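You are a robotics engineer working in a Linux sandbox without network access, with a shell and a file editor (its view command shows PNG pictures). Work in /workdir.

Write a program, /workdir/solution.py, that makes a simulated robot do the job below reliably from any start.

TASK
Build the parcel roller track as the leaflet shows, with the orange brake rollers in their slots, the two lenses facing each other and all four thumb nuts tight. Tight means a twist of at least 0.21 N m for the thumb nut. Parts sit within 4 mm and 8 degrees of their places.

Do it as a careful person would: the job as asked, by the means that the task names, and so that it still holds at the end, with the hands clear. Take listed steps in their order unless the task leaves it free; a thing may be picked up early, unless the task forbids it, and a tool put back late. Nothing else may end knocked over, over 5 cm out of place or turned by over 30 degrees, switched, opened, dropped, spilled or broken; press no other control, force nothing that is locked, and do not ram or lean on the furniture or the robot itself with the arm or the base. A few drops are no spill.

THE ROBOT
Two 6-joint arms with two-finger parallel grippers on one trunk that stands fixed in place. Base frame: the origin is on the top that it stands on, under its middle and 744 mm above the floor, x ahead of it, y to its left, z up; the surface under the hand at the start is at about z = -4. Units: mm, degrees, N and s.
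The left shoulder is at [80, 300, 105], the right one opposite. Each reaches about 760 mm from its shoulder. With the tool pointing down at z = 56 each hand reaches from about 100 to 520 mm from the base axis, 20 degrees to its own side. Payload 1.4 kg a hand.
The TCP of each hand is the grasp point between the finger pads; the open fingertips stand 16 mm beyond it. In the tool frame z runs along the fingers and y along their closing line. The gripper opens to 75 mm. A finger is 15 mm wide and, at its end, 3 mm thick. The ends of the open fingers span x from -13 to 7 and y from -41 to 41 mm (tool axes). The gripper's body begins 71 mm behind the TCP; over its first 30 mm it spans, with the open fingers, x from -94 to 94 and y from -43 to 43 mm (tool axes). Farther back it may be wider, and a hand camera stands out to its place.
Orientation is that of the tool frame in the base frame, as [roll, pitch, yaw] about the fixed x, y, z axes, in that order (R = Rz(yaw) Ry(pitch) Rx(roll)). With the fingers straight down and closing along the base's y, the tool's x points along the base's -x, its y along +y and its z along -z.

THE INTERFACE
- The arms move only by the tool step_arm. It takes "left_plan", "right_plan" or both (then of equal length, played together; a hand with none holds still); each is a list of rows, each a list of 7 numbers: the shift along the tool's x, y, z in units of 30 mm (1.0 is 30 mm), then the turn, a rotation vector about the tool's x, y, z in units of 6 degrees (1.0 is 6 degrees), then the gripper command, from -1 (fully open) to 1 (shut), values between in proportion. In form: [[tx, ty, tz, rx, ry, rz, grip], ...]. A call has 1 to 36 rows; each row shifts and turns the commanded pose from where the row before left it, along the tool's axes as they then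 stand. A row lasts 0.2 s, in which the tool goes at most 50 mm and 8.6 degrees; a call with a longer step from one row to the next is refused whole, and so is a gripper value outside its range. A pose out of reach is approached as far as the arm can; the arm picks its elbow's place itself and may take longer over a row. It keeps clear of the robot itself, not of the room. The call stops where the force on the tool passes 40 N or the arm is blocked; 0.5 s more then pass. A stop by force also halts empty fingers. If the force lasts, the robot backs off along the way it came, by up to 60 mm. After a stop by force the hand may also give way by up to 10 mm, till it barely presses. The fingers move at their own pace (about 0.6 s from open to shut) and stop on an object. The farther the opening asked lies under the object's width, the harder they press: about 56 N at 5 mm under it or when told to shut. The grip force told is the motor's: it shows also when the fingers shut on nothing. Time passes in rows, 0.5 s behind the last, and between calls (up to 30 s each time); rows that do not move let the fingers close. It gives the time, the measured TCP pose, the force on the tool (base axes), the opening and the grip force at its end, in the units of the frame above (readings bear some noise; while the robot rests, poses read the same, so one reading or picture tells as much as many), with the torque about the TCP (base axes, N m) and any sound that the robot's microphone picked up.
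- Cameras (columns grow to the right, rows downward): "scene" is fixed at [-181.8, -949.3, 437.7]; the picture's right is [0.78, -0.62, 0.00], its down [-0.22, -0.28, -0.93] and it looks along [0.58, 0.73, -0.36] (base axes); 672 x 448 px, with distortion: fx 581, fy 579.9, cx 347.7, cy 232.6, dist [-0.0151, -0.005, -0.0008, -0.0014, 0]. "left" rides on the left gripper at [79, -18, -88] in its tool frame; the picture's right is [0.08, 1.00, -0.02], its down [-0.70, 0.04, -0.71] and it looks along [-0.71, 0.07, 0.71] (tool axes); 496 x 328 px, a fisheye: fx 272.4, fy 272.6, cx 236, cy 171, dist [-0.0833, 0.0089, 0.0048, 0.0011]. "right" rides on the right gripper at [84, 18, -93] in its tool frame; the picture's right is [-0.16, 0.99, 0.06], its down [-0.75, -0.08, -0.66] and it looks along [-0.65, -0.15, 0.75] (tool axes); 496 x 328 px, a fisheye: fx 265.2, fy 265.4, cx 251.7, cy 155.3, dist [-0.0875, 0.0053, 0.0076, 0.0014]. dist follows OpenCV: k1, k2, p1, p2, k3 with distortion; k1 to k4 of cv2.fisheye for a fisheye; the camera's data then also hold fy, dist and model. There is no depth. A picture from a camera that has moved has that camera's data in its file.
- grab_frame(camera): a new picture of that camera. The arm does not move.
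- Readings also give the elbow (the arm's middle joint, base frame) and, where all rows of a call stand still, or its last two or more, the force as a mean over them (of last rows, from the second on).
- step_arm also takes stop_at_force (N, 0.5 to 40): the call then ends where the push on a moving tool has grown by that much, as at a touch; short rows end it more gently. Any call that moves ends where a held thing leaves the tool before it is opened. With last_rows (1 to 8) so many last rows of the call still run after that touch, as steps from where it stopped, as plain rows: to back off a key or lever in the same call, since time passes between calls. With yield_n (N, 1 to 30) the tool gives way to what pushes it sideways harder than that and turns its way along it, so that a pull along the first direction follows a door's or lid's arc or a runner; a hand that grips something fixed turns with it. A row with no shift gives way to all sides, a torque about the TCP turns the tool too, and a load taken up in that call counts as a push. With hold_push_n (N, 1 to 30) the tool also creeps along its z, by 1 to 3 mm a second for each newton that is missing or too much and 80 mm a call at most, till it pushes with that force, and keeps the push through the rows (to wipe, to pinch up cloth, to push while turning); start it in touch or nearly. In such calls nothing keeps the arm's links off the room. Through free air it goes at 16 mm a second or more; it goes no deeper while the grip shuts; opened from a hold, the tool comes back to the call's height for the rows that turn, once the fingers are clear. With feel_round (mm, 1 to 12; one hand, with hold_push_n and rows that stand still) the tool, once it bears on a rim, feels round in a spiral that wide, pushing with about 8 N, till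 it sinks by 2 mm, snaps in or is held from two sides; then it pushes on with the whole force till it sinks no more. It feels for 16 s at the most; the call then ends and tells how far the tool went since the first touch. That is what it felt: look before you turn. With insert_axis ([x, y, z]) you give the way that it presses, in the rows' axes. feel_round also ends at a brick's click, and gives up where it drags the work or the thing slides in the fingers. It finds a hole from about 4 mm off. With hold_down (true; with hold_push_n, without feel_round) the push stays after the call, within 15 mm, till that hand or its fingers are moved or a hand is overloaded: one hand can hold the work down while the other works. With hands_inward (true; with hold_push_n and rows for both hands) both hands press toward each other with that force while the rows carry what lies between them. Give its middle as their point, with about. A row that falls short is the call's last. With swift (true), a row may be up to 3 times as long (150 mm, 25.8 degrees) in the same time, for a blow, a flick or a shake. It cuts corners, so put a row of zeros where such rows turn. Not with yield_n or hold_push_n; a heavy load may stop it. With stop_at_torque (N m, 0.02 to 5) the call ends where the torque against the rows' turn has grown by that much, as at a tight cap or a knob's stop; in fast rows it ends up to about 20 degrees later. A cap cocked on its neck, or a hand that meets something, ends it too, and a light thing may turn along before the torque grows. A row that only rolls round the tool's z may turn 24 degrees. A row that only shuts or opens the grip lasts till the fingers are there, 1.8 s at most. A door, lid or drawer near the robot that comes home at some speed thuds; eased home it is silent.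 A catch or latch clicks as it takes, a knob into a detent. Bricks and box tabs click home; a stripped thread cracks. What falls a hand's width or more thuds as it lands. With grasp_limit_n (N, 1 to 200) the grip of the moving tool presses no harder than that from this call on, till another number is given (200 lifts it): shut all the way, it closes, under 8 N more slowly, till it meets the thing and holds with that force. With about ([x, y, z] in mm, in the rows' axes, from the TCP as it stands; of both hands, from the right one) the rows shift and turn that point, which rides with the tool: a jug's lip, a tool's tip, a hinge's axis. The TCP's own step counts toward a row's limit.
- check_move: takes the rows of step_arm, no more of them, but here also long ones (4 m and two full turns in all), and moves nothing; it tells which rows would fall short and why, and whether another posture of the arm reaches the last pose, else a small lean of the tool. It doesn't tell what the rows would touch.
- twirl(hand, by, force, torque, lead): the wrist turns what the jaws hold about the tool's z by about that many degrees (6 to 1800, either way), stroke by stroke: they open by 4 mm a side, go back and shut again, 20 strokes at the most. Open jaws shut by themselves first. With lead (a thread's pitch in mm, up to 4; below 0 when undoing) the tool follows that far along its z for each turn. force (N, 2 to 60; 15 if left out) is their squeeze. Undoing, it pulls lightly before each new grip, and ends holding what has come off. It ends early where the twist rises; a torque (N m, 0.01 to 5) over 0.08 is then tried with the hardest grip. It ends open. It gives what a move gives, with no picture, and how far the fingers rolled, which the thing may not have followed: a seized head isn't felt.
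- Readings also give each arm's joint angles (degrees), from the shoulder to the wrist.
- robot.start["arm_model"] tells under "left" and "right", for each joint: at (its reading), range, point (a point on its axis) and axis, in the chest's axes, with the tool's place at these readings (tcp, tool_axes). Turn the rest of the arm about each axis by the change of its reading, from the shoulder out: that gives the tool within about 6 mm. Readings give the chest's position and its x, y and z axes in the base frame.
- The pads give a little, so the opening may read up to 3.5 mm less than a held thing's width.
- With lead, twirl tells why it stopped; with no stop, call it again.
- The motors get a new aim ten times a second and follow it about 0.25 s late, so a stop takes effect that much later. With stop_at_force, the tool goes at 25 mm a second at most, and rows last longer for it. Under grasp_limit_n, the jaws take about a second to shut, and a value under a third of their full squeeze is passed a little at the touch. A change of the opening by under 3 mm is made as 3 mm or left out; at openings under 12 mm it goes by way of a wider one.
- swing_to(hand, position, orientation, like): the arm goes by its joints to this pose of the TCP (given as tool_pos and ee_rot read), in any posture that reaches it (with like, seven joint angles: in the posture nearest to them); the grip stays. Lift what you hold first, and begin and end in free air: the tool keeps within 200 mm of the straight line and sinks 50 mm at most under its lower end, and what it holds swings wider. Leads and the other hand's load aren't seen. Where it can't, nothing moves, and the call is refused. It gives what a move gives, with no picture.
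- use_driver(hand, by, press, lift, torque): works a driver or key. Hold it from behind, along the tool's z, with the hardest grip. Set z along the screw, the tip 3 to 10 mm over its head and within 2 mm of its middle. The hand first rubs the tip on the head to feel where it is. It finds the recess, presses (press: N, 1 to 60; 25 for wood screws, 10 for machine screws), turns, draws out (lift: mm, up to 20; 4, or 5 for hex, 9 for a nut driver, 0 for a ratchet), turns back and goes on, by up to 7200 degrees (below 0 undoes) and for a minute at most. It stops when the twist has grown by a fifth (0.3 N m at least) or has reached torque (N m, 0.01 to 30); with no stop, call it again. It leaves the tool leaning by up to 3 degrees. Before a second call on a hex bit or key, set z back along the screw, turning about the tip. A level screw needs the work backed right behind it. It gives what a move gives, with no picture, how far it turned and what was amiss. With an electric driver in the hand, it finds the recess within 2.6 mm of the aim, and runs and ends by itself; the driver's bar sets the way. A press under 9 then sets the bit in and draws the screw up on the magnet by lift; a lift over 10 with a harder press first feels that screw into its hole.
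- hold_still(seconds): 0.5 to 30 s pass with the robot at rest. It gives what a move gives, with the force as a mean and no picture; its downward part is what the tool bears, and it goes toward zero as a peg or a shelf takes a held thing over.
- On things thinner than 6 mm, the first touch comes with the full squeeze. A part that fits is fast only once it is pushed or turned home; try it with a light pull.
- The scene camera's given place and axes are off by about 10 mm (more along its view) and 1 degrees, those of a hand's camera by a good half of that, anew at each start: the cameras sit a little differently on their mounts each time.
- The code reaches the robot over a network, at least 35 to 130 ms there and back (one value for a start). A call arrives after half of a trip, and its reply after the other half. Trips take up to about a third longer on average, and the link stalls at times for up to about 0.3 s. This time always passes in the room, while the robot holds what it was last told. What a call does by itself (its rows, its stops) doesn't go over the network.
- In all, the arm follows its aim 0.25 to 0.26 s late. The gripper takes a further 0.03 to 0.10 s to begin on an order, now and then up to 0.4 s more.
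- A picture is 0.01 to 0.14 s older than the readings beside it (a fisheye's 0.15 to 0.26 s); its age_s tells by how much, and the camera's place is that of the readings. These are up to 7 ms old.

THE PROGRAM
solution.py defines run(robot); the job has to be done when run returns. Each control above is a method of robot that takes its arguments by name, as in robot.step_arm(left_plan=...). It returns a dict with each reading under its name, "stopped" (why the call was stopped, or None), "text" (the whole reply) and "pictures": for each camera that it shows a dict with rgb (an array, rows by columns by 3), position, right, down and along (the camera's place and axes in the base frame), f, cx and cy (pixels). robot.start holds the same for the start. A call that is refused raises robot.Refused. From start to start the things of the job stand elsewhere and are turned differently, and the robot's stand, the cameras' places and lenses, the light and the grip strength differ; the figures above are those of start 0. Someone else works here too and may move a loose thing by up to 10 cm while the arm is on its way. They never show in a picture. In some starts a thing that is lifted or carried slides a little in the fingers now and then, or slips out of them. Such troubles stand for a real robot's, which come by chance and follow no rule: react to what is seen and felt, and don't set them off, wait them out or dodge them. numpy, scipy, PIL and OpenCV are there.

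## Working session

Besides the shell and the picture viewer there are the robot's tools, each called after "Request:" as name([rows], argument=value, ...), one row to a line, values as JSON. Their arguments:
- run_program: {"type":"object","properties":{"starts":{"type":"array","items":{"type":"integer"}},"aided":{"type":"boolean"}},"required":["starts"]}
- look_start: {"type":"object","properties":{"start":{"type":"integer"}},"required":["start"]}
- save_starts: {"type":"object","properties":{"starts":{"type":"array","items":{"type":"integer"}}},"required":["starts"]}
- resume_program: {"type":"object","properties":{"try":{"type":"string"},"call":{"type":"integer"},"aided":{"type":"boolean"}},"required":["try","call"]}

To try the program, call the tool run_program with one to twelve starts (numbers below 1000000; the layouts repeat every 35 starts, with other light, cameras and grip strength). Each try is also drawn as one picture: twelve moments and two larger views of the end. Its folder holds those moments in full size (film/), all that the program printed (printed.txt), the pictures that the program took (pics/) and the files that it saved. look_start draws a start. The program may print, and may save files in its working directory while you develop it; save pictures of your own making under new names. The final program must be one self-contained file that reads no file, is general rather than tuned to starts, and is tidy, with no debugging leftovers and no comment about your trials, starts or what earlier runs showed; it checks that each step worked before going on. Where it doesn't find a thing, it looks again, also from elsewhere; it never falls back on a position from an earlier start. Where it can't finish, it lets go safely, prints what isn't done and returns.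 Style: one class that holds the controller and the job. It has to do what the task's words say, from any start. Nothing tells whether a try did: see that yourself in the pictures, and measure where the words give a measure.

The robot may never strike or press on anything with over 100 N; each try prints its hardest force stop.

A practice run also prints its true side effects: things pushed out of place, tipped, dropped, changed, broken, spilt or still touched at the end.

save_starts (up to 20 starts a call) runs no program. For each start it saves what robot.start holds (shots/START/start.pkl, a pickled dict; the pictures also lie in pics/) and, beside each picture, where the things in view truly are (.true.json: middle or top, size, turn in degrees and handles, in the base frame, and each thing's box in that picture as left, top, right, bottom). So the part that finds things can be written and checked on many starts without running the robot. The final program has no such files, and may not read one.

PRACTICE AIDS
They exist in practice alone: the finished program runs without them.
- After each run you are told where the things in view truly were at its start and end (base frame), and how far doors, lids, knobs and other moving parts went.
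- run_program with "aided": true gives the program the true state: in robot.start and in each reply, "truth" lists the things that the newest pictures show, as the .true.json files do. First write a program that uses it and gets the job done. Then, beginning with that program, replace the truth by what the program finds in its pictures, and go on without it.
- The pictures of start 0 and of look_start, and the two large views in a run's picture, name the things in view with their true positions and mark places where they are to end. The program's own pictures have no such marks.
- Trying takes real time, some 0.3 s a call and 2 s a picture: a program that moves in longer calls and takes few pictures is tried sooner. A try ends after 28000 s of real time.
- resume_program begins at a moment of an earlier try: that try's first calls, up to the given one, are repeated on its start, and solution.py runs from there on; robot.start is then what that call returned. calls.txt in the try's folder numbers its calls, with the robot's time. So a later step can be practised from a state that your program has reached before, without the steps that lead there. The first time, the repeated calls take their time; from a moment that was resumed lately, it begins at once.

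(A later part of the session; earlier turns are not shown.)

```bash
cd /workdir; cat src/60_handle.py src/70_job.py
```

```text
    # ---- Handling

    def set_grip(self, hand, width, wait=True):
        arm = self.arm[hand]
        arm.grip = float(np.clip(1 - 2 * width / FULL_OPENING, -1, 1))
        if wait:
            self.order("step_arm", **{hand + "_plan": [[0] * 6 + [arm.grip]] * 3})

    def shut(self, hand, force=200):
        self.arm[hand].grip = 1.0
        self.order("step_arm", **{hand + "_plan": [[0] * 6 + [1.0]] * 6}, grasp_limit_n=force)

    def go(self, hand, posture):
        """Travels to a posture, with the other arm at rest."""
        self.rest(OTHER[hand])
        self.travel(hand, posture)

    def rest(self, hand):
        if np.abs(self.posture(hand) - REST[hand]).max() > 8:
            self.travel(hand, REST[hand])

    def above(self, hand, tool, most):
        """The posture as high over a tool pose as the arm reaches, up to a given height."""
        postures = self.posture_for(hand, self.eased(hand, np.array([pose([0, 0, lift]) @ tool for lift in np.arange(most, -1, -3)])))
        postures = postures[np.isfinite(postures[:, 0])]
        if not len(postures):
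            raise Trouble(f"out of the {hand} arm's reach")
        return postures[0]

    def rise(self, hand, height):
        self.glide(hand, pose([0, 0, height]) @ self.tool(hand), step=6, free=False)

    def press(self, hand, push):
        self.follow(hand, [self.posture(hand)], rest=3, free=False, push=push)

    def settle(self, hand, goal, point, weights, tolerance, tries, free=True):
        goal = self.eased(hand, goal)
        for _ in range(tries):
            if np.linalg.norm(weights * self.miss(hand, goal, point)) < tolerance:
                break
            self.steer(hand, goal, point, weights, free)

    def confirm(self, hand, part):
        """Looks whether a part that no hand holds is about where it is thought to be.

        A beam looks alike all along, so one that has moved is sought afresh from where its ends show.
        """
        before = self.where(part)
        self.look(hand, part)
        if part.parent is self.base:
            self.follow_base(hand)
        if part.share == 0:
            self.look(hand, part)
        if part.share == 0 or part.kind in BEAMS and part.parent is None and self.moved(part, before) > 7:
            self.lose(part)

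    def opening(self, hand, part, tools, width):
        """How far to open round a part: wide where there is room, since the hand sways, else halfway to the next thing."""
        narrow, wide = (self.effort(hand, part, tools, 0, spare)[0] for spare in (8, 36))
        if wide < narrow + 0.3:
            return width + 30
        return width + np.clip(4 + np.nan_to_num(self.room(hand, part, tools, width + 8)[0]), 7, 16)

    def pick(self, move):
        hand, part = move.hand, move.part
        arm, width = self.arm[hand], FITS[part.kind].width * self.size * np.sqrt(1 + self.cornerwise(move.grip))

        def aim(lift=0.0):
            return pose([0, 0, lift]) @ self.where(part) @ move.take @ move.grip

        if np.isinf(move.cost):
            self.lose(part, "can't be taken from where it lies")
        self.set_grip(hand, self.opening(hand, part, aim()[None], width), wait=False)
        self.snags.append(aim())  # till it has worked
        self.go(hand, self.above(hand, aim(), 65))
        self.confirm(hand, part)
        for _ in range(3):
            self.glide(hand, aim(part.mesh.high[2] * self.size - move.grip[2, 3] + 22))
            self.confirm(hand, part)
            self.settle(hand, aim(self.tool(hand)[2, 3] - aim()[2, 3]), PADS, np.array([0.6, 0.6, 0.3, 0.1, 0.1, 0.3]), 1.0, tries=3)
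            self.glide(hand, aim(), step=5, free=False)
            self.settle(hand, aim(), PADS, np.array([1, 1, 0.8, 0.3, 0.3, 0.6]), 1.3, tries=4)
            self.say("at grip", part.share, self.miss(hand, aim(), PADS))  # DEV
            if np.linalg.norm(self.miss(hand, aim(), PADS)[:3]) < 3.5:
                break
        else:
            self.lose(part, "can't be reached by the fingers")
        self.shut(hand)
        self.say("width", arm.width, width)  # DEV
        if not -4.5 < arm.width - width < 4:
            self.lose(part, "isn't gripped squarely")
        self.snags.pop()
        if part.kind == "bar" and arm.width > width + 0.35:
            part.kind, part.mesh = FALLEN["bar"], self.meshes[FALLEN["bar"]]
            raise Trouble("the bar lies on its side")
        self.take_over(move)
        self.rise(hand, 50)
        self.look(hand)
        self.say("held", part.share, self.mean[part.delta])  # DEV

    def stand_up(self, beam, seats):
        """Lifts a fallen beam and passes it to the other hand, which takes it by its sides. Returns that hand's move."""
        take, kind = self.ways_off(beam), seats[0].kind
        self.pick(self.transfer(beam, None, take, take))
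        giver, taker = beam.parent, OTHER[beam.parent]
        self.recast(beam, kind)
        try:
            ways = self.ways_from(giver)
            move = self.next_move([beam], [ways], seats)
            if np.isinf(move.cost):
                raise Trouble(f"the {kind} can't be passed on")
            self.say("== pass", kind, move.hand, move.cost, move.grip[:3, 2], move.grip[:3, 3], self.gaps[move.choice], ways.postures[move.choice], bool(move.seat.parent))  # DEV
            self.go(giver, ways.postures[move.choice])
            self.receive(move)
        finally:
            if self.arm[giver].held:
                self.recast(beam, FALLEN[kind])
            idle = taker if self.arm[giver].held else giver
            self.set_grip(idle, self.arm[idle].width + 18)
            self.glide(idle, self.tool(idle) @ pose([0, 0, -70]))
        return move

    def receive(self, move):
        """Takes a beam out of the other hand."""
        hand, beam = move.hand, move.part
        width = FITS[beam.kind].width * self.size

        def aim(back):
            return self.where(beam) @ move.take @ move.grip @ pose([0, 0, -back])

        start = self.above(hand, aim(70), 0)
        self.say("meet", start, self.clearance(hand, start[None]))  # DEV
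        if self.clearance(hand, start[None])[0] < 10:
            raise Trouble("the arms are in each other's way")
        self.set_grip(hand, 2 * width, wait=False)
        self.travel(hand, start)
        for back in (60, 40):
            self.glide(hand, aim(back))
            self.look(hand, beam)
            self.say("offered", beam.share, self.mean[beam.delta])  # DEV
        if not beam.share:
            raise Trouble(f"the {beam.kind} isn't seen in the other hand")
        self.glide(hand, aim(0), step=5, free=False)
        self.look(hand, beam)
        self.settle(hand, aim(0), PADS, np.array([1, 1, 1, 0.3, 0.3, 0.3]), 1.3, tries=4)
        self.say("at grip", beam.share, self.mean[beam.delta], self.miss(hand, aim(0), PADS))  # DEV
        self.shut(hand)
        self.say("width", self.arm[hand].width, width)  # DEV
        if abs(self.arm[hand].width - width) > 3 or np.linalg.norm(self.miss(hand, aim(0), PADS)[:3]) > 5:
            raise Trouble(f"the {beam.kind} isn't gripped squarely")
        self.arm[OTHER[hand]].held = None
        self.take_over(move)

    def rake(self, nut):
        """Draws a nut nearer with shut fingers that reach out aslant over its far edge. Tells whether they can.

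        The stroke is too short to roll the nut over.
        """
        hand = self.nearer(self.where(nut)[:3, 3])[0]
        x, y, _ = self.where(nut)[:3, 3] - self.arm[hand].foot
        angles = box(range(-36, 37, 4), np.r_[113:118, 119:150:3], (-98, -90, -82, 82, 90, 98))
        edge = pose(self.size * nut.mesh.high * (1, 0, 1) + (3, 0, 0))
        tools = np.array([pose(turn=rot([0, 0, np.degrees(np.arctan2(y, x)) + yaw])) @ edge
                          @ pose(turn=rot([0, pitch, 0]) @ rot([0, 0, roll])) for yaw, pitch, roll in angles])

        def aims(lift):
            return pose(apply(self.where(nut), [0, 0, lift])) @ tools @ pose([-2.5, 0, -FINGER[0][0]])

        costs = self.effort(hand, nut, aims(0), 20, -FITS["nut"].width * self.size)
        costs += np.abs(np.abs(angles) - (0, 150, 90)) @ (0.1, 0.25, 0.4)
        best = costs.argmin()
        self.say("== rake", hand, angles[best], costs[best], self.where(nut)[:2, 3], self.reply["t"])  # DEV
        if np.isinf(costs[best]):
            return False
        self.set_grip(hand, 0, wait=False)
        self.go(hand, self.above(hand, aims(0)[best], 45))
        self.confirm(hand, nut)
        self.glide(hand, aims(14)[best])
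        self.confirm(hand, nut)
        self.settle(hand, aims(10)[best], PADS, np.array([0.6, 0.6, 0.3, 0.1, 0.1, 0.1]), 0.8, tries=4)
        self.glide(hand, aims(-2)[best], step=3, free=False)
        self.press(hand, 2)
        self.say("on nut", self.miss(hand, aims(0)[best], PADS))  # DEV
        stroke = pose(-20 * unit(tools[best, :3, 2] * (1, 1, 0)))
        self.glide(hand, stroke @ self.tool(hand), step=3, free=False, push=1.5)
        self.say("raked", self.miss(hand, stroke @ aims(0)[best], PADS))  # DEV
        self.rise(hand, 45)
        before = self.where(nut)
        self.attach(nut, None, pose([0, 0, -self.bench]) @ stroke @ before, self.lying("nut", 2))
        if not self.rematch(self.snap(hand), nut, (0, 6, 12, 20)) or self.moved(nut, before) < 5:
            self.lose(nut, "didn't follow the fingers")
        return True

    def take_over(self, move):
        """Lets a part ride on the hand that has shut on it, centred and squared by the pads."""
        part, meant = move.part, move.grip[:3, :3].T
        found = inverse(self.tool(move.hand)) @ self.where(part) @ self.variants(part.kind)[0]
        turns = rotvec(found[:, :3, :3] @ meant.T)
        off = turns[np.linalg.norm(turns, axis=1).argmin()]
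        centre, turn = self.size * np.array([0, 0, FITS[part.kind].height]), rot([0, off[1], 0]) @ meant
        self.attach(part, move.hand, pose(apply(found[0], centre) * (1, 0, 1) - turn @ centre, turn), np.zeros(6))
        self.allow_slip(part, [1, 0.6, 1, 0.7 + 0.2 * abs(off[0]), 1.5, 0.5 + 0.2 * abs(off[2])])
        self.arm[move.hand].held = part
        self.loosen(self.arm[move.hand].bias, [0.6, 0.2, 0.6, 0.5, 0.4, 0.1], keep=0.0)

    def hold(self, move):
        return inverse(self.tool(move.hand)) @ self.where(move.part)

    def aim(self, move, lift):
        """The tool's pose that has the held part so high over its seat."""
        over = pose([0, 0, lift]) @ self.seat_pose(move.seat) @ move.aside @ move.put
        return self.eased(move.hand, over @ inverse(self.hold(move)))

    def ends(self, part):
        return np.outer([-0.92, 0.92], [part.mesh.high[0] * self.size, 0, 0])

    def offsets(self, move):
        """How far both ends of a part are from where they belong."""
        ends = self.ends(move.part)
        return apply(self.where(move.part), ends) - apply(self.seat_pose(move.seat) @ move.put, ends)

    def pin(self, move):
        """Notes that both ends of the held part are guided by the studs."""
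        (frame, slopes), (_, below) = self.frame(move.part), self.frame(self.base)
        rows = [adjoint(pose(-end))[:2] @ (slopes - below) for end in apply(frame, self.ends(move.part))]
        self.observe(np.vstack(rows), -self.offsets(move)[:, :2].ravel(), np.full(4, 0.5))

    def watch(self, move):
        """Brings the free hand to where it sees the held part's nearer end and its seat from the side. Tells whether it could."""
        hand, sight = OTHER[move.hand], self.where(self.arm[move.hand].camera)[:3, 2]
        end = max(apply(self.where(move.part), self.ends(move.part)), key=lambda point: SIDE[hand] * point[1])
        across = np.degrees(np.arctan2(sight[1], sight[0])) + self.random.normal([90, -90], 15)
        return any(self.view([hand], end, distance, 35, across) for distance in (190, 270))

    def line_up(self, move, lift, tolerance, tries, free=True):
        """Steers the held part to a height over its seat, minding most what the seat leaves least room for."""
        lever = np.radians(move.part.mesh.high[0])
        weights = np.array([1, 1, 0.3, *[max(0.3 * lever, 0.4)] * 2, 0.05 if move.part.kind == "nut" else max(lever, 0.3)])
        self.settle(move.hand, self.aim(move, lift), self.hold(move)[:3, 3], weights, tolerance, tries, free)

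    def sunk(self, move, lift):
        """Whether both ends of the held part have come down to about a height, at once or after another nudge."""
        for nudges in (0, 1):
            self.line_up(move, lift, 0, nudges, free=False)
            for hand in move.watchers:
                self.look(hand)
            self.show(f"sunk{lift:.0f}", move)  # DEV
            if self.offsets(move)[:, 2].max() < lift + 4:
                return True
        return False

    def guess_seat(self, move):
        """Where beside its estimate the seat most likely is, given the places where the part has come down without going in."""
        draws = self.random.normal(size=(200, 3))
        asides = np.array([pose([x, y, 0], rot([0, 0, turn / 5])) for x, y, turn in draws])
        gaps = apply(asides @ move.put, self.ends(move.part))[:, None] - move.misses
        odds = (1 - 0.8 * np.exp(-0.7 * np.square(gaps[..., :2]).sum(3).max(2))).prod(1) * np.exp(-0.3 * np.square(draws).sum(1))
        return asides[odds.argmax()]

    def engage(self, move, attempt):
        """Lines the held part up over its seat and lowers it till the seat guides it. Tells whether it went in."""
        hand, part = move.hand, move.part
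        entry, bottom = FITS[part.kind].entry * self.size, NUT.start * self.size * (part.kind == "nut")
        move.aside = self.guess_seat(move) if move.misses else np.eye(4)
        self.glide(hand, self.aim(move, entry + 9), step=5, free=not attempt)
        self.look(hand)
        self.follow_base(hand)
        self.show("near", move)  # DEV
        if part.kind in (*BEAMS, "stop") and not attempt or attempt % 3 == 2:
            move.watchers = [hand, OTHER[hand]][:1 + self.watch(move)]
            self.show(f"watch{len(move.watchers)}", move)  # DEV
        self.line_up(move, entry + 4, 1.2, 3)
        for watcher in move.watchers:
            self.look(watcher)
        self.line_up(move, entry + 4, 0.8, 6)
        self.show("set", move)  # DEV
        self.line_up(move, entry - 3, 0, 1, free=False)
        self.show("in", move)  # DEV
        for depth in (7, 16)[:1 + (part.kind in BEAMS)]:
            self.glide(hand, self.aim(move, max(entry - depth, bottom)), step=3, free=False)
            if not self.sunk(move, max(entry - depth, bottom)):
                move.misses.append(apply(inverse(self.seat_pose(move.seat)) @ self.where(part), self.ends(part)))
                return False
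        return True

    def bottom_out(self, move):
        """Lowers the part that its seat guides and presses it home. Tells whether it went all the way down.

        A bar is kept outward within its play on the studs, to pass the ends of the rollers' barrels.
        """
        hand, bottom = move.hand, NUT.start * self.size * (move.part.kind == "nut")
        if move.part.kind in BEAMS:
            self.pin(move)
        move.aside = pose([0, 2.5 * np.sign(move.seat.local[1, 3]) * (move.part.kind == "bar"), 0])
        for push, tolerance in ((4, 2.5), (8, 3), (14, 4.9 * self.size if bottom else 4)):
            self.glide(hand, self.aim(move, bottom - 2), step=5, free=False)
            self.press(hand, push)
            self.look(hand)
            self.show("down", move)  # DEV
            heights = self.offsets(move)[:, 2] - bottom
            if heights.mean() < tolerance and heights.max() < tolerance + 2:
                return True
        return False

    def centre(self, move):
        """Slides a roller in its slots till its barrel leaves room for both bars. While it sticks, the aim runs farther ahead."""
        for tries in range(5):
            shift = (inverse(self.seat_pose(move.seat)) @ self.where(move.part))[0, 3]
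            self.say("axial", shift)  # DEV
            if abs(shift) < 1.1:
                break
            move.aside = pose([-shift * (tries > 0), 0, 0]) @ move.aside
            self.line_up(move, 1, 0, 1, free=False)
            self.look(move.hand)

    def let_go(self, move):
        hand, part = move.hand, move.part
        width = max(FITS[part.kind].width * self.size, self.arm[hand].width)
        gap = np.nan_to_num(self.room(hand, part, self.tool(hand)[None], width)[0])
        self.arm[hand].held = None
        self.set_grip(hand, width + np.clip(gap + 1, 4, 12))
        height = NUT.start * (part.kind == "nut" and move.seat.parent is not None)
        self.attach(part, move.seat.parent, pose([0, 0, height]) @ move.seat.local, np.zeros(6))
        self.doubt(part, 1.5)
        self.rise(hand, 55)
        self.confirm(hand, part)

    def set_down(self, move):
        """Leaves the held part on the bench."""
        self.go(move.hand, self.above(move.hand, self.aim(move, 0), 45))
        self.look(move.hand)
        self.glide(move.hand, self.aim(move, 8), step=6)
        self.glide(move.hand, self.aim(move, -2), step=3, free=False)
        self.press(move.hand, 4)
        self.let_go(move)

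    def place(self, move):
        """Puts the held part into its seat. What sits on the studs isn't lifted again, since it would jam."""
        hand, part, seat = move.hand, move.part, move.seat
        self.go(hand, self.above(hand, self.aim(move, FITS[part.kind].entry * self.size), 30))
        self.look(hand)
        self.follow_base(hand)
        self.show("hover", move)  # DEV
        for attempt in range(9):
            placed = self.engage(move, attempt) and (self.bottom_out(move) or part.kind in BEAMS)
            self.doubt(self.base, 0.4)
            if placed:
                break
        else:
            self.snags.append(self.aim(move, 0))
            raise Trouble(f"the {part.kind} doesn't go in")
        if part.kind in ROLLERS:
            self.centre(move)
        self.let_go(move)
        self.say("after", attempt, part.share, self.mean[part.delta], "base", self.mean[self.base.delta])  # DEV
        seat.part = part
        if part.kind != "nut":
            self.inspect(seat)
            seat.done = True

    def inspect(self, seat):
        """Makes sure that a part sits in its seat, looking from more sides while that is in doubt. If not, it counts as loose.

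        How deep an upright part has gone shows only from the side.
        """
        part, ends = seat.part, self.ends(seat.part)
        heading = yaw_of(self.where(part)) + np.array([0, 180])

        def seated():
            return (np.abs(apply(inverse(self.seat_pose(seat)) @ self.where(part), ends) - ends) < (4.5, 3.3, 3.3)).all()

        if part.kind not in UPRIGHTS and seated():
            return
        for bearing in (55, -55, 90, 25):
            middle = apply(self.where(part), [0, 0, part.mesh.high[2] / 2])
            self.view(self.nearer(middle), middle, 200, 35, heading + bearing, part)
            self.say("inspect", part.share, self.mean[part.delta])  # DEV
            if part.share != 0 and seated():
                return
        self.attach(part, None, pose([0, 0, -self.bench]) @ self.where(part), np.ones(6))
        seat.part, seat.done = None, False
        raise Trouble(f"the {part.kind} doesn't sit right")

    # ---- Screwing

    def plan_strokes(self, seat):
        """The hand, the grip and the run of clockwise angles that turn a nut farthest in one go.

        In a narrow place it makes do with less room and shorter strokes.
        """
        (grips, awkward), yaws = self.grips("nut"), np.arange(0, -360, -5)
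        tools = self.seat_pose(seat) @ np.array([pose(turn=rot([0, 0, yaw])) for yaw in yaws]) @ grips[:, None]
        for limit, least in ((7, 12), (11, 9), (20, 5)):
            options = []
            for hand, number in product(HANDS, np.flatnonzero(awkward < 1)):
                blocked = np.flatnonzero(np.tile(self.effort(hand, seat.part, tools[number], 12, NUT.spare) > limit, 2))
                first, count = blocked[np.diff(blocked).argmax()] + 1, np.diff(blocked).max() - 1
                options.append((count * (1 - awkward[number] / 8), hand, grips[number], first, count))
            _, hand, grip, first, count = max(options, key=lambda option: option[0])
            if count >= least:
                return hand, grip, -5.0 * np.arange(first, first + count)
        raise Trouble("no hand can turn the nut")

    def wrench(self, hand, postures):
        """Turns on in small steps with a hard grip, unless the nut still runs freely. Tells whether it is tight."""
        self.shut(hand)
        shift, twist = self.arm[hand].joints - self.posture(hand), 0.0
        for step, posture in enumerate(postures[1:] - postures[0] + self.posture(hand)):
            self.send(hand, posture[None] + shift + 0.8 * FRICTION * np.clip((posture - self.posture(hand)) / 0.2, -1, 1))
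            twist = max(twist, abs(self.reply[hand + "_torque"][2]))
            self.say("wrench", self.reply[hand + "_torque"], self.reply[hand + "_ft_force"], posture - self.posture(hand))  # DEV
            if twist > NUT.tight or step > 3 and twist < NUT.snug:
                break
        return twist > NUT.tight

    def tighten(self, seat):
        """Runs a nut down its stud in strokes, with a grip so light that it slips before the thread is harmed."""
        nut, (hand, grip, run) = seat.part, self.plan_strokes(seat)
        opening, turned, snug = FITS["nut"].width * self.size + NUT.spare, 0.0, False
        self.say("== strokes", hand, grip[:3, 2], run[[0, -1]])  # DEV

        def height():
            return self.where(nut)[2, 3] - self.seat_pose(seat)[2, 3]

        def tools(yaws):
            lift = np.clip(height(), 0, NUT.start * self.size + 3) + 2
            return self.seat_pose(seat) @ np.array([pose([0, 0, lift], rot([0, 0, yaw])) for yaw in yaws]) @ grip

        def path(yaws):
            postures = self.posture_for(hand, self.eased(hand, tools(yaws)))
            return postures[np.isfinite(postures[:, 0])]

        self.set_grip(hand, opening, wait=False)
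        self.go(hand, self.above(hand, tools(run)[0], 40))
        self.confirm(hand, nut)
        self.glide(hand, tools(run)[0], step=5)
        while not seat.done and turned < 2 * 360 * NUT.start / NUT.pitch:
            self.settle(hand, tools(run)[0], PADS, np.array([1, 1, 0.7, 0.2, 0.2, 0.05]), 1.2, tries=3)
            if snug or height() < 1.5:
                seat.done = self.wrench(hand, path(np.arange(run[0], run[-1], -2.5)[:30]))
            if not seat.done:
                self.shut(hand, NUT.squeeze)
                first = np.linalg.norm(tools(run)[:, :3, 0] - self.tool(hand)[:3, 0], axis=1).argmin()
                stroke = np.linspace(run[first], run[-1], int((run[first] - run[-1]) / 7.5) + 2)
                snug = not self.follow(hand, path(stroke[1:]), rest=0, free=False, push=2, stop_at_torque=NUT.snug)
                turned += run[0] - run[-1]
                self.say("stroke", snug, turned, self.miss(hand, tools(run)[-1], PADS), self.arm[hand].width)  # DEV
            self.follow(hand, [self.posture(hand)], rest=0, free=False)
            self.set_grip(hand, opening)
            if not seat.done:
                last = np.linalg.norm(tools(run)[:, :3, 0] - self.tool(hand)[:3, 0], axis=1).argmin()
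                self.follow(hand, path(np.linspace(run[last], run[0], int((run[0] - run[last]) / 7.5) + 2)), free=False)
                self.anchor(hand, self.arm[hand].aim)
            self.loosen(nut.delta, [0, 0, 0.7, 0, 0, 0])
            self.doubt(self.base, 0.2)
            self.confirm(hand, nut)
            self.say("  nut", nut.share, height(), self.mean[self.base.delta])  # DEV
        self.rise(hand, 45)
        if not seat.done:
            raise Trouble("a nut doesn't get tight")

    # ---- The job

    def advance(self, step):
        """Does the next piece of work of one of the leaflet's steps."""
        seats = [seat for seat in step if not seat.done]
        kind = seats[0].kind
        seats = [seat for seat in seats if seat.kind == kind]
        for seat in seats:
            if seat.part:
                self.tighten(seat)
                return
        if len(self.loose(kind)) < len(seats):
            self.search_for(kind, len(seats) - len(self.loose(kind)))
        if not (parts := self.loose(kind)):
            raise Trouble(f"no {kind} is seen")
        if kind in BLOCKS:
            self.face_lens(parts[0])
        if upright := [part for part in parts if part.kind == kind]:
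            move = self.next_move(upright, [self.ways_off(part) for part in upright], seats)
            self.say("==", kind, move.hand, move.cost, move.grip[:3, 2], move.grip[:3, 3], self.where(move.part)[:2, 3], "to", move.seat.local[:2, 3], bool(move.seat.parent), "t", self.reply["t"])  # DEV
            if kind == "nut" and self.ways_off(move.part).costs.min() > 8 and self.rake(move.part):
                return
            self.pick(move)
        else:
            move = self.stand_up(parts[0], seats)
        if move.seat.parent:
            self.place(move)
        else:
            self.set_down(move)

    def free_hands(self):
        """Sets down whatever the hands hold, opens them and lifts them clear."""
        for hand, arm in self.arm.items():
            if part := arm.held:
                self.rise(hand, 45)
                for spot in islice(self.spots(part), 60):
                    moves = [Record(hand=hand, part=part, seat=spot, put=put, aside=np.eye(4)) for put in self.variants(part.kind)[0]]
                    costs = self.effort(hand, part, np.array([self.aim(move, 0) for move in moves]), 25, 8)
                    if costs.min() < 6:
                        self.set_down(moves[costs.argmin()])
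                        if part.kind in UPRIGHTS:
                            break
                        self.lose(part, "was set down, to be sought afresh")
            elif self.tool(hand)[2, 3] < 110:
                self.set_grip(hand, arm.width + 7)
                self.rise(hand, 50)

    def build(self):
        """Works through the leaflet. After a mishap it frees the hands and takes the work up again, as long as that gets on."""
        mishaps, most = 0, 0
        while mishaps < 12:
            try:
                if self.steps:
                    self.free_hands()
                else:
                    self.survey()
                for step in self.steps:
                    while not all(seat.done for seat in step):
                        self.checkpoint(step[0].kind)  # DEV
                        self.advance(step)
                return
            except (Trouble, self.robot.Refused) as trouble:
                self.say("TROUBLE", trouble)  # DEV
                print("Mishap:", trouble)
                done = sum(seat.done for seat in sum(self.steps, []))
                mishaps, most = 1 + mishaps * (done <= most), max(done, most)

    def finish(self):
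        """Takes the hands away and tells what isn't done."""
        for action in (self.free_hands, lambda: self.rest("left"), lambda: self.rest("right")):
            with suppress(Trouble, self.robot.Refused):
                action()
        undone = [seat.kind for seat in sum(self.steps, []) if not seat.done] if self.steps else ["everything"]
        print("Not done: " + ", ".join(undone) if undone else "The track is built.")
```

```bash
cd /workdir; cat src/40_survey.py src/50_plan.py
```

```text
    # ---- Finding things

    @contextmanager
    def recalled(self, shot):
        """Thinks the arms back to where they stood for a picture."""
        now = self.stance()
        self.take_stance(shot.stance)
        yield
        self.take_stance(now)

    def stance(self):
        return [(arm.joints, arm.sag, arm.play, arm.fingers.mesh) for arm in self.arm.values()]

    def take_stance(self, stance):
        for arm, state in zip(self.arm.values(), stance):
            arm.joints, arm.sag, arm.play, arm.fingers.mesh = state
            self.loosen(arm.slack, SLACK, keep=0.0)

    def prepare(self, shots):
        """Notes where the pictures were taken from and which of their pixels the robot and the leaflets leave free."""
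        for shot in shots:
            with self.recalled(shot):
                shot.camera = self.where(self.arm[shot.hand].camera)
                blinds = [(thing, frame) for thing, frame in self.stage(shot) if thing.kind == "arm"]
            pixels = np.moveaxis(np.indices(shot.shape)[::-1, 2::4, 2::4], 0, -1)
            hidden = self.cast(blinds, self.rays(shot.lens, pixels).reshape(-1, 3)).thing.reshape(pixels.shape[:2]) >= 0
            hidden = cv2.dilate(hidden.astype(np.float32), np.ones((3, 3)))
            shot.layers["free"] = shot.layers["valid"] * (cv2.resize(hidden, shot.shape[::-1]) < 0.5)

    def gather(self, shots, layer, *grids):
        """A layer of the pictures at a grid of points over the bench: the least of several grids, near views counting most."""
        total, weights = 0.0, 0.02
        for shot in shots:
            seen = [cv2.transform(grid, (inverse(shot.camera) @ pose([0, 0, self.bench]))[:3]) for grid in grids]
            pixels = [self.project(shot.lens, points) for points in seen]
            free, value = (np.min([self.sample(shot, name, at) for at in pixels], 0) for name in ("free", layer))
            weight = free * (400 ** 2 / np.maximum(np.square(seen[0]).sum(-1), 250 ** 2)) ** 3
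            total, weights = total + weight * value, weights + weight
        return (total / weights).astype(np.float32)

    @staticmethod
    def grid(area, level=0.0):
        xs, ys = (np.arange(low, high + CELL / 2, CELL) for low, high in area)
        return np.dstack(np.broadcast_arrays(xs[:, None], ys, level))

    def candidates(self, shots, kind, area, count):
        """The places where a part's cross section best fits the bench as seen from above, each as (fit, pose)."""
        sign, shape = SIGNS[kind], self.meshes[kind]
        seen = self.gather(shots, sign.layer, *(self.grid(area, level * self.size) for level in sign.levels))
        reach = CELL * int((sign.reach * self.size + 16) / CELL)
        window = self.grid([(-reach, reach)] * 2) / self.size + (0, 0, sign.levels[-1] - sign.lift)
        section = cv2.GaussianBlur((distance_to(shape, window) < 0).astype(np.float32), (0, 0), 0.7)
        best, yaws = np.zeros((2, *seen.shape))
        for yaw in np.arange(0, sign.period, 360 / sign.reach):
            inside = cv2.warpAffine(section, cv2.getRotationMatrix2D([reach / CELL] * 2, yaw, 1), section.shape)
            near = cv2.dilate(inside, cv2.getStructuringElement(cv2.MORPH_ELLIPSE, (9, 9)))
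            near /= near.sum()
            inside -= (inside * near).sum()
            spread = cv2.filter2D(seen ** 2, -1, near) - cv2.filter2D(seen, -1, near) ** 2
            fit = cv2.filter2D(seen, -1, inside * near) / np.sqrt((spread + sign.faint ** 2) * (inside ** 2 * near).sum())
            best, yaws = np.maximum(best, fit), np.where(fit > best, yaw, yaws)
        places, found = self.grid(area, sign.lift * self.size), []
        if kind == "stop" and not self.steps:  # at first it stands in a wooden rack
            best *= np.minimum(0.35 + 3 * cv2.blur(self.gather(shots, ("orange", "tint"), places), (17, 17)), 1)
        if self.base:
            best *= np.interp(np.linalg.norm(places - self.where(self.base)[:3, 3], axis=2) - KIT.spread, (0, 160), (1, 0))
        for part in self.parts:
            if part.parent is None:
                best[self.covers(part.mesh, self.where(part), self.size, places, 4)] = 0
        for _ in range(count):
            cell = np.unravel_index(best.argmax(), best.shape)
            found.append((best[cell], pose(places[cell], rot([0, 0, yaws[cell]]))))
            best[self.covers(shape, found[-1][1], self.size * np.array([1.8, 1]), places, 16)] = 0
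        return found

    @staticmethod
    def covers(shape, frame, scale, points, margin):
        """Which points lie over or under a shape's bounding box."""
        local = apply(inverse(frame), points)[..., :2]
        return ((local > shape.low[:2] * scale - margin) & (local < shape.high[:2] * scale + margin)).all(-1)

    def review(self, shots, thing, most=4):
        """Fits a thing to the stored pictures that show it best. Returns the mean share of its outline that was found."""
        points = apply(self.where(thing), self.scale_of(thing) * lattice(thing.mesh.low, thing.mesh.high, 60))

        def worth(shot):
            seen = apply(inverse(shot.camera), points)
            return (self.sample(shot, "free", self.project(shot.lens, seen)[None]) / np.linalg.norm(seen, axis=1)).sum()

        shares = []
        for shot in sorted(shots, key=worth, reverse=True)[:most]:
            with self.recalled(shot):
                shares.append(self.match(shot, thing))
        shares = [share for share in shares if share is not None]
        return sum(shares) / (len(shares) + 0.2)

    def find_base(self, shots):
        """Finds the base plate by its arrow, then the kit's size and both arms' calibration from its outline."""
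        self.prepare(shots)
        for shot in shots:
            shot.fit, shot.arrow = self.candidates([shot], "base", MIDDLE, 1)[0]
        best = [max((shot for shot in shots if shot.hand == hand), key=lambda shot: shot.fit) for hand in HANDS]
        if min(shot.fit for shot in best) < 0.55:
            raise Trouble("the base plate isn't seen")
        self.base = self.new_thing("base", None, best[0].arrow, [50, 50, 0, 0, 0, 10])
        self.parts.append(self.base)
        for shot in shots:
            if shot in best or shot.fit > 0.8:
                with self.recalled(shot):
                    for end in ([-70, 0, KIT.plate], [70, 0, KIT.plate]):
                        self.sight(shot, self.base, end, apply(inverse(shot.camera) @ pose([0, 0, self.bench]) @ shot.arrow, end))
        start, trials = (self.mean, self.cov), []
        for size in (0.93, 0.965, 1.0, 1.035, 1.07):
            self.mean, self.cov = start
            self.observe(np.eye(1, len(self.mean)), [size - self.size], [0.012])
            share = sum(self.review([shot for shot in shots if shot.hand == hand], self.base) for hand in HANDS)
            trials.append((share, self.mean, self.cov))
        self.say("sizes", np.array([(trial[0], trial[1][0]) for trial in trials]).ravel())  # DEV
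        _, self.mean, self.cov = max(trials, key=lambda trial: trial[0])

    def sight(self, shot, thing, point, ray):
        """Notes that a point of a thing lies on a ray of the camera."""
        seen = apply(inverse(self.where(self.arm[shot.hand].camera)) @ self.where(thing), point)
        across = np.linalg.svd([ray])[2][1:]
        self.observe(across @ adjoint(pose(-seen))[:3] @ self.seen_slopes(shot, thing)[:6], -across @ seen, [4, 4])

    def new_part(self, kind, local):
        return self.new_thing(kind, None, local, self.lying(kind))

    def lying(self, kind, spread=5.0):
        """The doubt in the pose of a part that lies on the bench or in its rack."""
        turn = min(np.degrees(spread / self.meshes[kind].high[0]), SIGNS[kind].period / 8)
        return [spread, spread, 0.1 * spread * (SIGNS[kind].lift > 0), 0, 0, turn]

    def find(self, shots, kinds, area, count, least=0.07):
        """Adds the parts of some kinds that the pictures show in an area, up to a given number, and returns them.

        Once the work has begun, a part may have left its rack for the bare bench. A fallen beam may face either way.
        """
        self.prepare(shots)
        known, trials, found = (self.mean, self.cov, self.parts), [], []

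        def trial(kind, fit, local):
            self.parts = self.parts + [self.new_part(kind, local)]
            share = self.review(shots, self.parts[-1])
            self.mean, self.cov, self.parts = known
            return Record(score=fit * share ** 2, kind=kind, local=local)

        for kind in kinds:
            drops = {0, (SIGNS[kind].lift + self.meshes[kind].low[2]) * self.size * bool(self.steps and kind in RACKS)}
            lies = [pose([0, 0, -drop], rot([0, 0, yaw])) for drop in drops for yaw in {0, 180 * (kind in FALLEN.values())}]
            trials += [max((trial(kind, fit, local @ lie) for lie in lies), key=attrgetter("score"))
                       for fit, local in self.candidates(shots, kind, area, count + 10) if fit > 0.25]
        self.trials = trials  # DEV
        self.say("find", [(best.kind, round(float(best.score), 2)) for best in sorted(trials, key=attrgetter("score"))[::-1][:count + 1]])  # DEV
        for best in sorted(trials, key=attrgetter("score"), reverse=True)[:count]:
            if best.score > least:
                found.append(self.new_part(best.kind, best.local))
                self.parts.append(found[-1])
                self.review(shots, found[-1], most=7)
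        return found

    def find_leaflet(self, shots, near):
        """Finds a leaning sheet by its light rim, near a pose. Returns its pose scaled by its width, or None."""
        run, ones = np.linspace(0.04, 0.96, 12), np.ones(12)
        rim = np.column_stack([np.zeros(48), np.r_[run, run, ones, 0 * ones] - 0.5, np.r_[0 * ones, ones, run, run] * LEAFLET.height])
        outward = np.repeat([[0, 0, -1], [0, 0, 1], [0, 1, 0], [0, -1, 0]], 12, 0)

        def sheet(x, y, yaw, width):
            return pose([x, y, 2], width * rot([0, 0, yaw]) @ rot([0, LEAFLET.lean, 0]))

        guess, spread = [*near[:2, 3], yaw_of(near), 415], np.array([40, 55, 4, 15])
        for gap in np.geomspace(0.04, 0.005, 10):
            trials = guess + spread * self.random.normal(size=(500, 4))
            sheets = np.array([sheet(*trial) for trial in trials])
            inner, outer = (self.gather(shots, "bright", apply(sheets, rim + side * gap * outward)) for side in (-1, 1))
            contrasts = np.clip(inner - outer, -0.3, 0.5).mean(1)
            best = trials[np.argsort(-contrasts)[:30]]
            guess, spread = best.mean(0), 1.2 * best.std(0)
        self.say("leaflet", guess, contrasts.max())  # DEV
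        if contrasts.max() < 0.08:
            return None
        corners = apply(sheet(*guess), box([0], (-0.5, 0.5), (0, LEAFLET.height)))
        self.furnish(np.vstack([corners, corners * (1, 1, 0)]))
        return sheet(*guess)

    def furnish(self, corners, tone="arm"):
        self.furniture.append(Record(kind=tone, parent=None, mesh=mesh([(tone, corners)])))

    def find_leaflets(self, shots):
        """Maps the robot's mast, the leaflet beyond the base plate and any that stands next to it. Returns the first."""
        self.furniture = []
        self.furnish(np.vstack([can(60, (0, 120), sides=8), box((-250, -30), (-30, 30), [500])]))
        self.prepare(shots)
        sheet = self.find_leaflet(shots, self.where(self.base) @ pose([0, 260, 0], rot([0, 0, 90])))
        if sheet is None:
            raise Trouble("the leaflet isn't seen")
        self.find_leaflet(shots, pose(-800 * unit(sheet[:3, 1])) @ sheet)
        return sheet

    def find_racks(self, shots, sheet):
        """Maps the racks under the kit's parts. Wood beyond the kit is the end of a rack of other work, with tall parts in it."""
        self.prepare(shots)
        places, along = self.grid(BENCH, 15.0), pose(self.where(self.base)[:3, 3] * (1, 1, 0), rot([0, 0, yaw_of(sheet)]))
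        wood = cv2.blur(self.gather(shots, "orange", places), (3, 3)) > 0.09
        wood &= np.linalg.norm(places - along[:3, 3], axis=2) > KIT.spread
        for part in self.parts:
            frame = self.where(part)
            if part.kind not in (*BEAMS, "nut"):
                wood[self.covers(part.mesh, frame, self.size, places, 35)] = False
            if part.kind in RACKS:
                (x, y, z), frame[2, 3] = RACKS[part.kind], 0
                self.furnish(apply(frame, self.size * box((-x, x), (-y, y), (0, z))), "wood")
        count, labels = cv2.connectedComponents(wood.astype(np.uint8))
        for label in range(1, count):
            patch = apply(inverse(along), places[labels == label])
            if len(patch) * CELL ** 2 > 300:
                end = box(*zip(patch.min(0) - (22, 0, 15), patch.max(0) + (22, 0, 120)))
                self.furnish(apply(along, np.vstack([end, end + (0, np.sign(end[0, 1]) * 250, 0)])), "wood")

    def read_leaflet(self, shots, sheet):
        """The slots that the leaflet's view from above gives to the brake rollers, counted along the arrow."""
        xs = np.arange(-200, 201, 2.0)
        strip = apply(sheet, LEAFLET.plan + LEAFLET.scale * np.dstack(np.broadcast_arrays(0, -xs, np.arange(-40, 41, 10)[:, None])))
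        blue, orange = (self.gather(shots, layer, strip).mean(0) for layer in ("blue", "orange"))
        blue, orange = blue / max(blue.max(), 0.1), orange / max(orange.max(), 0.1)
        slots = (np.arange(8) - 3.5) * KIT.pitch + np.arange(-30, 31, 2)[:, None]
        slots = slots[np.interp(slots[..., None] + np.arange(-12, 13, 4), xs, blue + orange).sum((1, 2)).argmax()]
        brakes = np.flatnonzero(np.interp(slots, xs, orange - blue) > 0)
        self.say("slots", slots[0], np.interp(slots, xs, orange - blue))  # DEV
        if len(brakes) != SIGNS["brake"].count:
            raise Trouble("the leaflet can't be read")
        return brakes

    def sweep(self):
        """Pictures of the whole bench from high above."""
        shots = []
        for hand in HANDS:
            self.rest(hand)
        for hand, side in SIDE.items():
            self.set_grip(hand, 2, wait=False)
            for posture in SWEEP * (side, 1, 1, 1, side, side):
                self.travel(hand, posture)
                shots.append(shot := self.snap(hand))
                shot.layers = {name: layer.astype(np.float16) for name, layer in shot.layers.items()}
            self.rest(hand)
        return shots

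    def view(self, hands, target, distance, elevation, bearings=(), focus=None):
        """Looks at a point with the first of some hands that can. Returns the picture, or None."""
        for hand in hands:
            posture = self.viewpoint(hand, target, distance, elevation, bearings)
            if posture is not None and (path := self.route(hand, posture)) is not None:
                self.travel(hand, posture, path)
                return self.look(hand, focus)
        return None

    @staticmethod
    def nearer(point):
< truncated lines 261-283 >
....parts] + [arm.foot[:2] for arm in self.arm.values()])
        self.steps = self.seats(brake_slots)

    def follow_base(self, hand):
        """Judges by the hand's last picture whether the base plate has been moved, and if so, finds it again from above."""

        def share():
            seen = [part for part in self.parts if self.base in (part, part.parent) and part.share is not None]
            return (sum(part.share * part.points for part in seen) + 20) / (sum(part.points for part in seen) + 40)

        self.note("assembly", share=share())  # DEV
        if share() > 0.3:
            return
        self.say("BASE LOST", share())  # DEV
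        before = self.where(self.base)
        for bearing in (0, -60, 60, 0):
            if shot := self.view([OTHER[hand]], before[:3, 3], 380, 60, [bearing]):
                self.rematch(shot, self.base, (0, 4, 10) + (20, 35, 50) * 5)
                self.look(shot.hand)
                self.say("refound", share(), self.moved(self.base, before))  # DEV
                if share() > 0.45:
                    break
        if share() < 0.45 or self.moved(self.base, before) > 4:
            raise Trouble("the base plate has been moved")

    def moved(self, part, before):
        """How far either end of a part lies from where it did at an earlier pose."""
        return np.linalg.norm(apply(self.where(part) - before, self.ends(part)), axis=1).max()

    def lose(self, part, why="isn't where it should be"):
        """Forgets where a part was thought to be."""
        self.last_seen[part.kind.removeprefix("fallen ")] = self.where(part)[:3, 3]
        self.parts.remove(part)
        if part.parent in HANDS:
            self.arm[part.parent].held = None
        for seat in sum(self.steps, []):
            if seat.part is part:
                seat.part, seat.done = None, False
        raise Trouble(f"the {part.kind} {why}")

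    def search_for(self, kind, count):
        """Looks for missing parts: round the place where one was last seen, else all over the bench.

        A fallen rail is told by its outline, a fallen bar only by its width between the fingers.
        """
        kinds = [kind, FALLEN[kind]] if kind == "rail" else [kind]
        if kind in self.last_seen:
            x, y, _ = place = self.last_seen.pop(kind) * (1, 1, 0)
            self.rest(self.nearer(place)[1])
            shots = [self.view(self.nearer(place), place, 330, 70, [azimuth]) for azimuth in (-70, 0, 70)]
            area = [(middle - 330, middle + 330) for middle in (x, y)]
            if any(shots) and self.find([shot for shot in shots if shot], kinds, area, count, least=0.2):
                return
        self.find(self.sweep(), kinds, BENCH, count)

    def face_lens(self, block):
        """Looks round the sensor or the reflector till its lens's side is known, and turns its model that way."""
        for distance in (170, 170, 170, 230, 230, 230, 200, 200):
            second, best = np.argsort(block.sides)[-2:]
            if min(block.sides[best], 3) - block.sides[second] > 1.5 and block.sides[best] > -0.4:
                local = block.local @ nudge(self.mean[block.delta]) @ pose(turn=rot([0, 0, 90 * best]))
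                self.attach(block, block.parent, local, self.lying(block.kind, 1.0))
                block.sides = np.roll(block.sides, -best)
                return
            frame, side = self.where(block), np.argmax(block.sides + self.random.normal(0, 0.3, 4))
            middle = apply(frame, [0, 0, KIT.lens_z])
            self.view(self.nearer(middle), middle, distance, 40, [yaw_of(frame) + 90 * side + 180], block)
            self.say("lens", side, block.share, block.sides)  # DEV

    # ---- Choosing grips

    def grips(self, kind):
        """Ways to hold a part, as tool poses in its frame, and how awkward each is.

        Fingers that lean far over take a block higher up, to keep the camera off the bench.
        """
        fit, grips, costs = FITS[kind], [], []
        for side, shift, tilt in product(fit.sides, fit.shifts, TILTS):
            height = fit.height + (kind in BLOCKS) * max(abs(tilt) - 42, 0) / 2
            pads = pose(turn=rot([0, 0, side])) @ pose(self.size * np.array([shift, 0, height]), rot([0, 180 + tilt, 0]))
            grips.append(pads @ pose([0, 0, fit.depth - FINGER[0][0]]))
            costs.append((tilt / 22) ** 2 + abs(shift) / 9 + 8 * (side % 90 > 0))
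        return np.array(grips), np.array(costs)

    @staticmethod
    def cornerwise(grips):
        """Which grips take a block by two corners. They hold only if the fingers meet these squarely."""
        return np.abs(grips[..., :2, 1]).sum(-1) > 1.2

    def variants(self, kind, taking=False):
        """Turns that leave a part the same, and their costs. When it is taken, the closing fingers may also square it a little."""
        fit, turns, costs = FITS[kind], [], []
        axis = np.array([kind in (*BEAMS, "nut"), 0, 1.5 * (kind in BLOCKS)])
        skews = (0, -7, 7, -14, 14) if taking and axis.any() else [0]
        middle = pose([0, 0, fit.height * self.size])
        for yaw, spin, skew in product(fit.yaws, fit.spins, skews):
            turns.append(middle @ pose(turn=rot([0, 0, yaw]) @ rot(skew * axis + [spin, 0, 0])) @ inverse(middle))
            costs.append((spin / 10) ** 2 + (skew / 6) ** 2)
        return np.array(turns), np.array(costs)

    def room(self, hand, part, tools, opening):
        """The gap that an open hand has at tool poses and on the way up from them."""
        points, lifts = self.hand_points(hand, opening), np.array([pose([0, 0, lift]) for lift in (0, 20)])
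        postures = self.posture_for(hand, self.eased(hand, lifts[:, None] @ tools)).reshape(-1, 6)
        gaps = self.clearance(hand, postures, points, [part], OTHER[hand], floor=False, limit=12).reshape(2, -1).min(0)
        tips = apply(np.linalg.inv(tools) @ self.where(self.base), self.size * (TIPS - (0, 0, KIT.post_w)))
        gaps = np.minimum(gaps, distance_to(finger_mesh(round(opening)), tips).min(1) - KIT.post_w)
        heights = apply(tools, points)[..., 2] - self.bench - np.interp(points[:, 2], (-60, 16), (5, 0.5))
        return np.where(heights.min(1) > 0, gaps, -1)

    def guard_gap(self, hand, postures, opening):
        """How far the robot itself takes an open hand to be from the zones round its foot."""
        arm = self.arm[hand]
        points = apply(self.links(hand, postures - self.mean[arm.offsets])[-1], self.hand_points(hand, opening)) - arm.foot
        return np.min([np.linalg.norm(points - np.clip(points, *core), axis=2) - radius for *core, radius in GUARD], (0, 2))

    def effort(self, hand, part, tools, rise, spare):
        """How near the arm comes to its limits and to other things at tool poses and above them; infinite where it can't.

        Poses like those at which a hand has snagged cost more.
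        """
        postures, opening = self.posture_for(hand, tools), FITS[part.kind].width * self.size + spare
        leeway, raised = self.leeway(hand, postures), self.eased(hand, pose([0, 0, rise]) @ tools)
        leans = np.degrees(np.linalg.norm(raised[..., 2] - tools[..., 2], axis=-1))
        costs, able = np.full(leeway.shape, np.inf), (leeway > 1.5) & (self.leeway(hand, self.posture_for(hand, raised)) > 1)
        if able.any():
            gaps = self.room(hand, part, tools[able], opening)
            costs[able] = 9 * np.exp(-leeway[able] / 4) + (leans[able] / 2) ** 2 + np.where(gaps > 0, 7 * np.exp(-gaps / 4), np.inf)
            costs[able] += 22 * np.exp(-self.guard_gap(hand, postures[able], opening) / 7)
        for snag in self.snags:
            costs += 8 * np.exp(-np.square((tools - snag) / [0.5, 0.5, 0.5, 30]).sum((-2, -1)))
        return costs

    def ways(self, part, frame, rise=25.0, spare=8.0, taking=False):
        """For each hand and grip, the least cost of holding a part at a pose, and the variant of the pose that has it."""
        (turns, extra), grips = self.variants(part.kind, taking), self.grips(part.kind)[0]
        costs = np.array([self.effort(hand, part, frame @ turns[:, None] @ grips, rise, spare) for hand in HANDS])
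        costs += np.outer(extra, np.where(self.cornerwise(grips), 20, 1))
        return Record(costs=costs.min(1), turns=turns[costs.argmin(1)])

    def ways_off(self, part):
        return self.ways(part, self.where(part), taking=True)

    def ways_in(self, part, seat):
        """A grip across a block's corners will do for carrying it, but not for putting it in."""
        ways = self.ways(part, self.seat_pose(seat), FITS[part.kind].entry * self.size + 10, 3)
        ways.costs[:, self.cornerwise(self.grips(part.kind)[0])] = np.inf
        return ways

    def ways_from(self, hand):
        """The ways in which the other hand can take a part out of this one, each with the posture to offer it in."""
        arm, part, taker = self.arm[hand], self.arm[hand].held, OTHER[hand]
        turns, grips = self.variants(part.kind)[0], self.grips(part.kind)[0]
        hold, points = inverse(self.tool(hand)) @ self.where(part), self.hand_points(taker, 2 * FITS[part.kind].width)
        offers = self.random.uniform(*0.85 * LIMITS, (60000, 6))
        tools = self.stand(hand) @ self.links(hand, offers)[-1]
        fit = np.flatnonzero((np.clip(tools[:, :3, 3], *MEETING) == tools[:, :3, 3]).all(1))
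        fit = fit[self.clearance(hand, offers[fit], resting=taker) > 35]
        offers, tools = offers[fit], tools[fit]
        ways = Record(costs=np.full((2, len(grips)), np.inf), turns=np.zeros((2, len(grips), 4, 4)), postures={})
        for turn, (number, grip) in product(turns, enumerate(grips)):
            reach, choice = hold @ turn @ grip, (HANDS.index(taker), number)
            gap = min(distance_to(body.mesh, apply(reach, points)).min() for body in (arm.fingers, arm.hull[6], arm.hull[7]))
            postures = self.posture_for(taker, np.array([tools @ reach @ pose([0, 0, -70]), tools @ reach]))
            leeway = self.leeway(taker, postures).min(0)
            costs = 9 * np.exp(-leeway / 6) + 2 * (tools @ reach - tools)[:, 2, 2] ** 2 + 30 * np.exp(-gap / 15)
            best = np.argsort(costs)[:min(20, np.sum((leeway > 4) & (gap > 20)))]
            if len(best) and len(best := best[self.clearance(taker, postures[0, best], points, [part], hand) > 35]):
                if costs[best[0]] < ways.costs[choice]:
                    ways.costs[choice], ways.turns[choice], ways.postures[choice] = costs[best[0]], turn, offers[best[0]]
                    self.gaps = getattr(self, "gaps", {}) | {choice: (gap, leeway[best[0]], len(fit))}  # DEV
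        return ways

    def transfer(self, part, seat, take, put):
        """The best hand and grip for both taking a part and putting it down."""
        grips, awkward = self.grips(part.kind)
        costs = take.costs + put.costs + awkward
        best = np.unravel_index(costs.argmin(), costs.shape)
        return Record(part=part, seat=seat, cost=costs[best], hand=HANDS[best[0]], grip=grips[best[1]], choice=best,
                      take=take.turns[best], put=put.turns[best], aside=np.eye(4), misses=[], watchers=[HANDS[best[0]]])

    def spots(self, part):
        """Bare places on the bench, among the kit's own, where a part can be set down."""
        others = [(thing, frame) for thing, frame in self.scenery() if thing is not part]
        points = self.size * lattice(part.mesh.low, part.mesh.high, 20)
        for _ in range(3000):
            place = self.random.dirichlet(np.full(len(self.extent), 0.2)) @ self.extent
            yaw = yaw_of(self.where(self.base)) + self.random.normal(0, 8 if part.kind in BEAMS else 90)
            spot = Record(parent=None, local=pose([*place, -part.mesh.low[2] * self.size], rot([0, 0, yaw])))
            there = apply(self.seat_pose(spot), points)
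            if place[0] > 110 and all(distance_to(thing.mesh, apply(inverse(frame), there) / self.scale_of(thing)).min() > 25
                                      for thing, frame in others):
                yield spot

    def relay(self, part, take, put, limit):
        """The move to the best place for setting a part down and taking it anew; None if all cost more than a limit."""
        best = None
        for number, spot in enumerate(islice(self.spots(part), 60)):
            there = self.ways(part, self.seat_pose(spot))
            move = self.transfer(part, spot, take, there)
            cost = move.cost + self.transfer(part, None, there, put).cost
            if cost < limit:
                limit, best = cost, move
                best.total = cost  # DEV
            if best and number > 20:
                break
        return best

    def next_move(self, parts, takes, seats):
        """Shares out parts among their seats, given the ways to take them. Returns the easiest move, which may end at a relay place."""
        puts = [self.ways_in(parts[0], seat) for seat in seats]
        moves = [[self.transfer(part, seat, take, put) for seat, put in zip(seats, puts)] for part, take in zip(parts, takes)]
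        costs = np.minimum([[move.cost for move in row] for row in moves], 30)
        row, column = min(zip(*linear_sum_assignment(costs ** 2)), key=lambda pair: costs[pair])
        move = moves[row][column]
        if move.cost > 16 and np.isfinite(takes[row].costs).any():
            move = self.relay(move.part, takes[row], puts[column], move.cost - 6) or move
        return move

    def loose(self, kind):
        return [part for part in self.parts if part.kind in (kind, FALLEN.get(kind)) and part.parent is None]

    def seats(self, brake_slots):
        """Where the parts go, in the base plate's frame at size 1 and in the leaflet's order."""
        k = KIT
        rollers = [("brake" if slot in brake_slots else "roller",
                    pose([(slot - 3.5) * k.pitch, 0, k.axis], rot([0, 0, 90]))) for slot in range(8)]
        steps = [[("rail", pose([0, y, k.plate])) for y in (k.stud_y, -k.stud_y)],
                 [seat for seat in rollers if seat[0] == "roller"], [seat for seat in rollers if seat[0] == "brake"],
                 [("bar", pose([0, y, k.plate + 34])) for y in (k.stud_y, -k.stud_y)],
                 [("nut", pose([x, y, k.thread])) for x in (-k.stud_x, k.stud_x) for y in (k.stud_y, -k.stud_y)],
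                 [("reflector", pose([k.post_x, k.post_y, k.post_top - FITS["reflector"].entry], rot([0, 0, -90]))),
                  ("sensor", pose([k.post_x, -k.post_y, k.post_top - FITS["sensor"].entry], rot([0, 0, 90]))),
                  ("stop", pose([k.pocket_x, 0, k.plate], rot([0, 0, 90])))]]
        return [[Record(kind=kind, parent=self.base, local=local, part=None, done=False) for kind, local in step] for step in steps]

    def seat_pose(self, seat):
        if seat.parent is None:
            return pose([0, 0, self.bench]) @ seat.local
        return self.where(seat.parent) @ pose(self.size * seat.local[:3, 3], seat.local[:3, :3])
```

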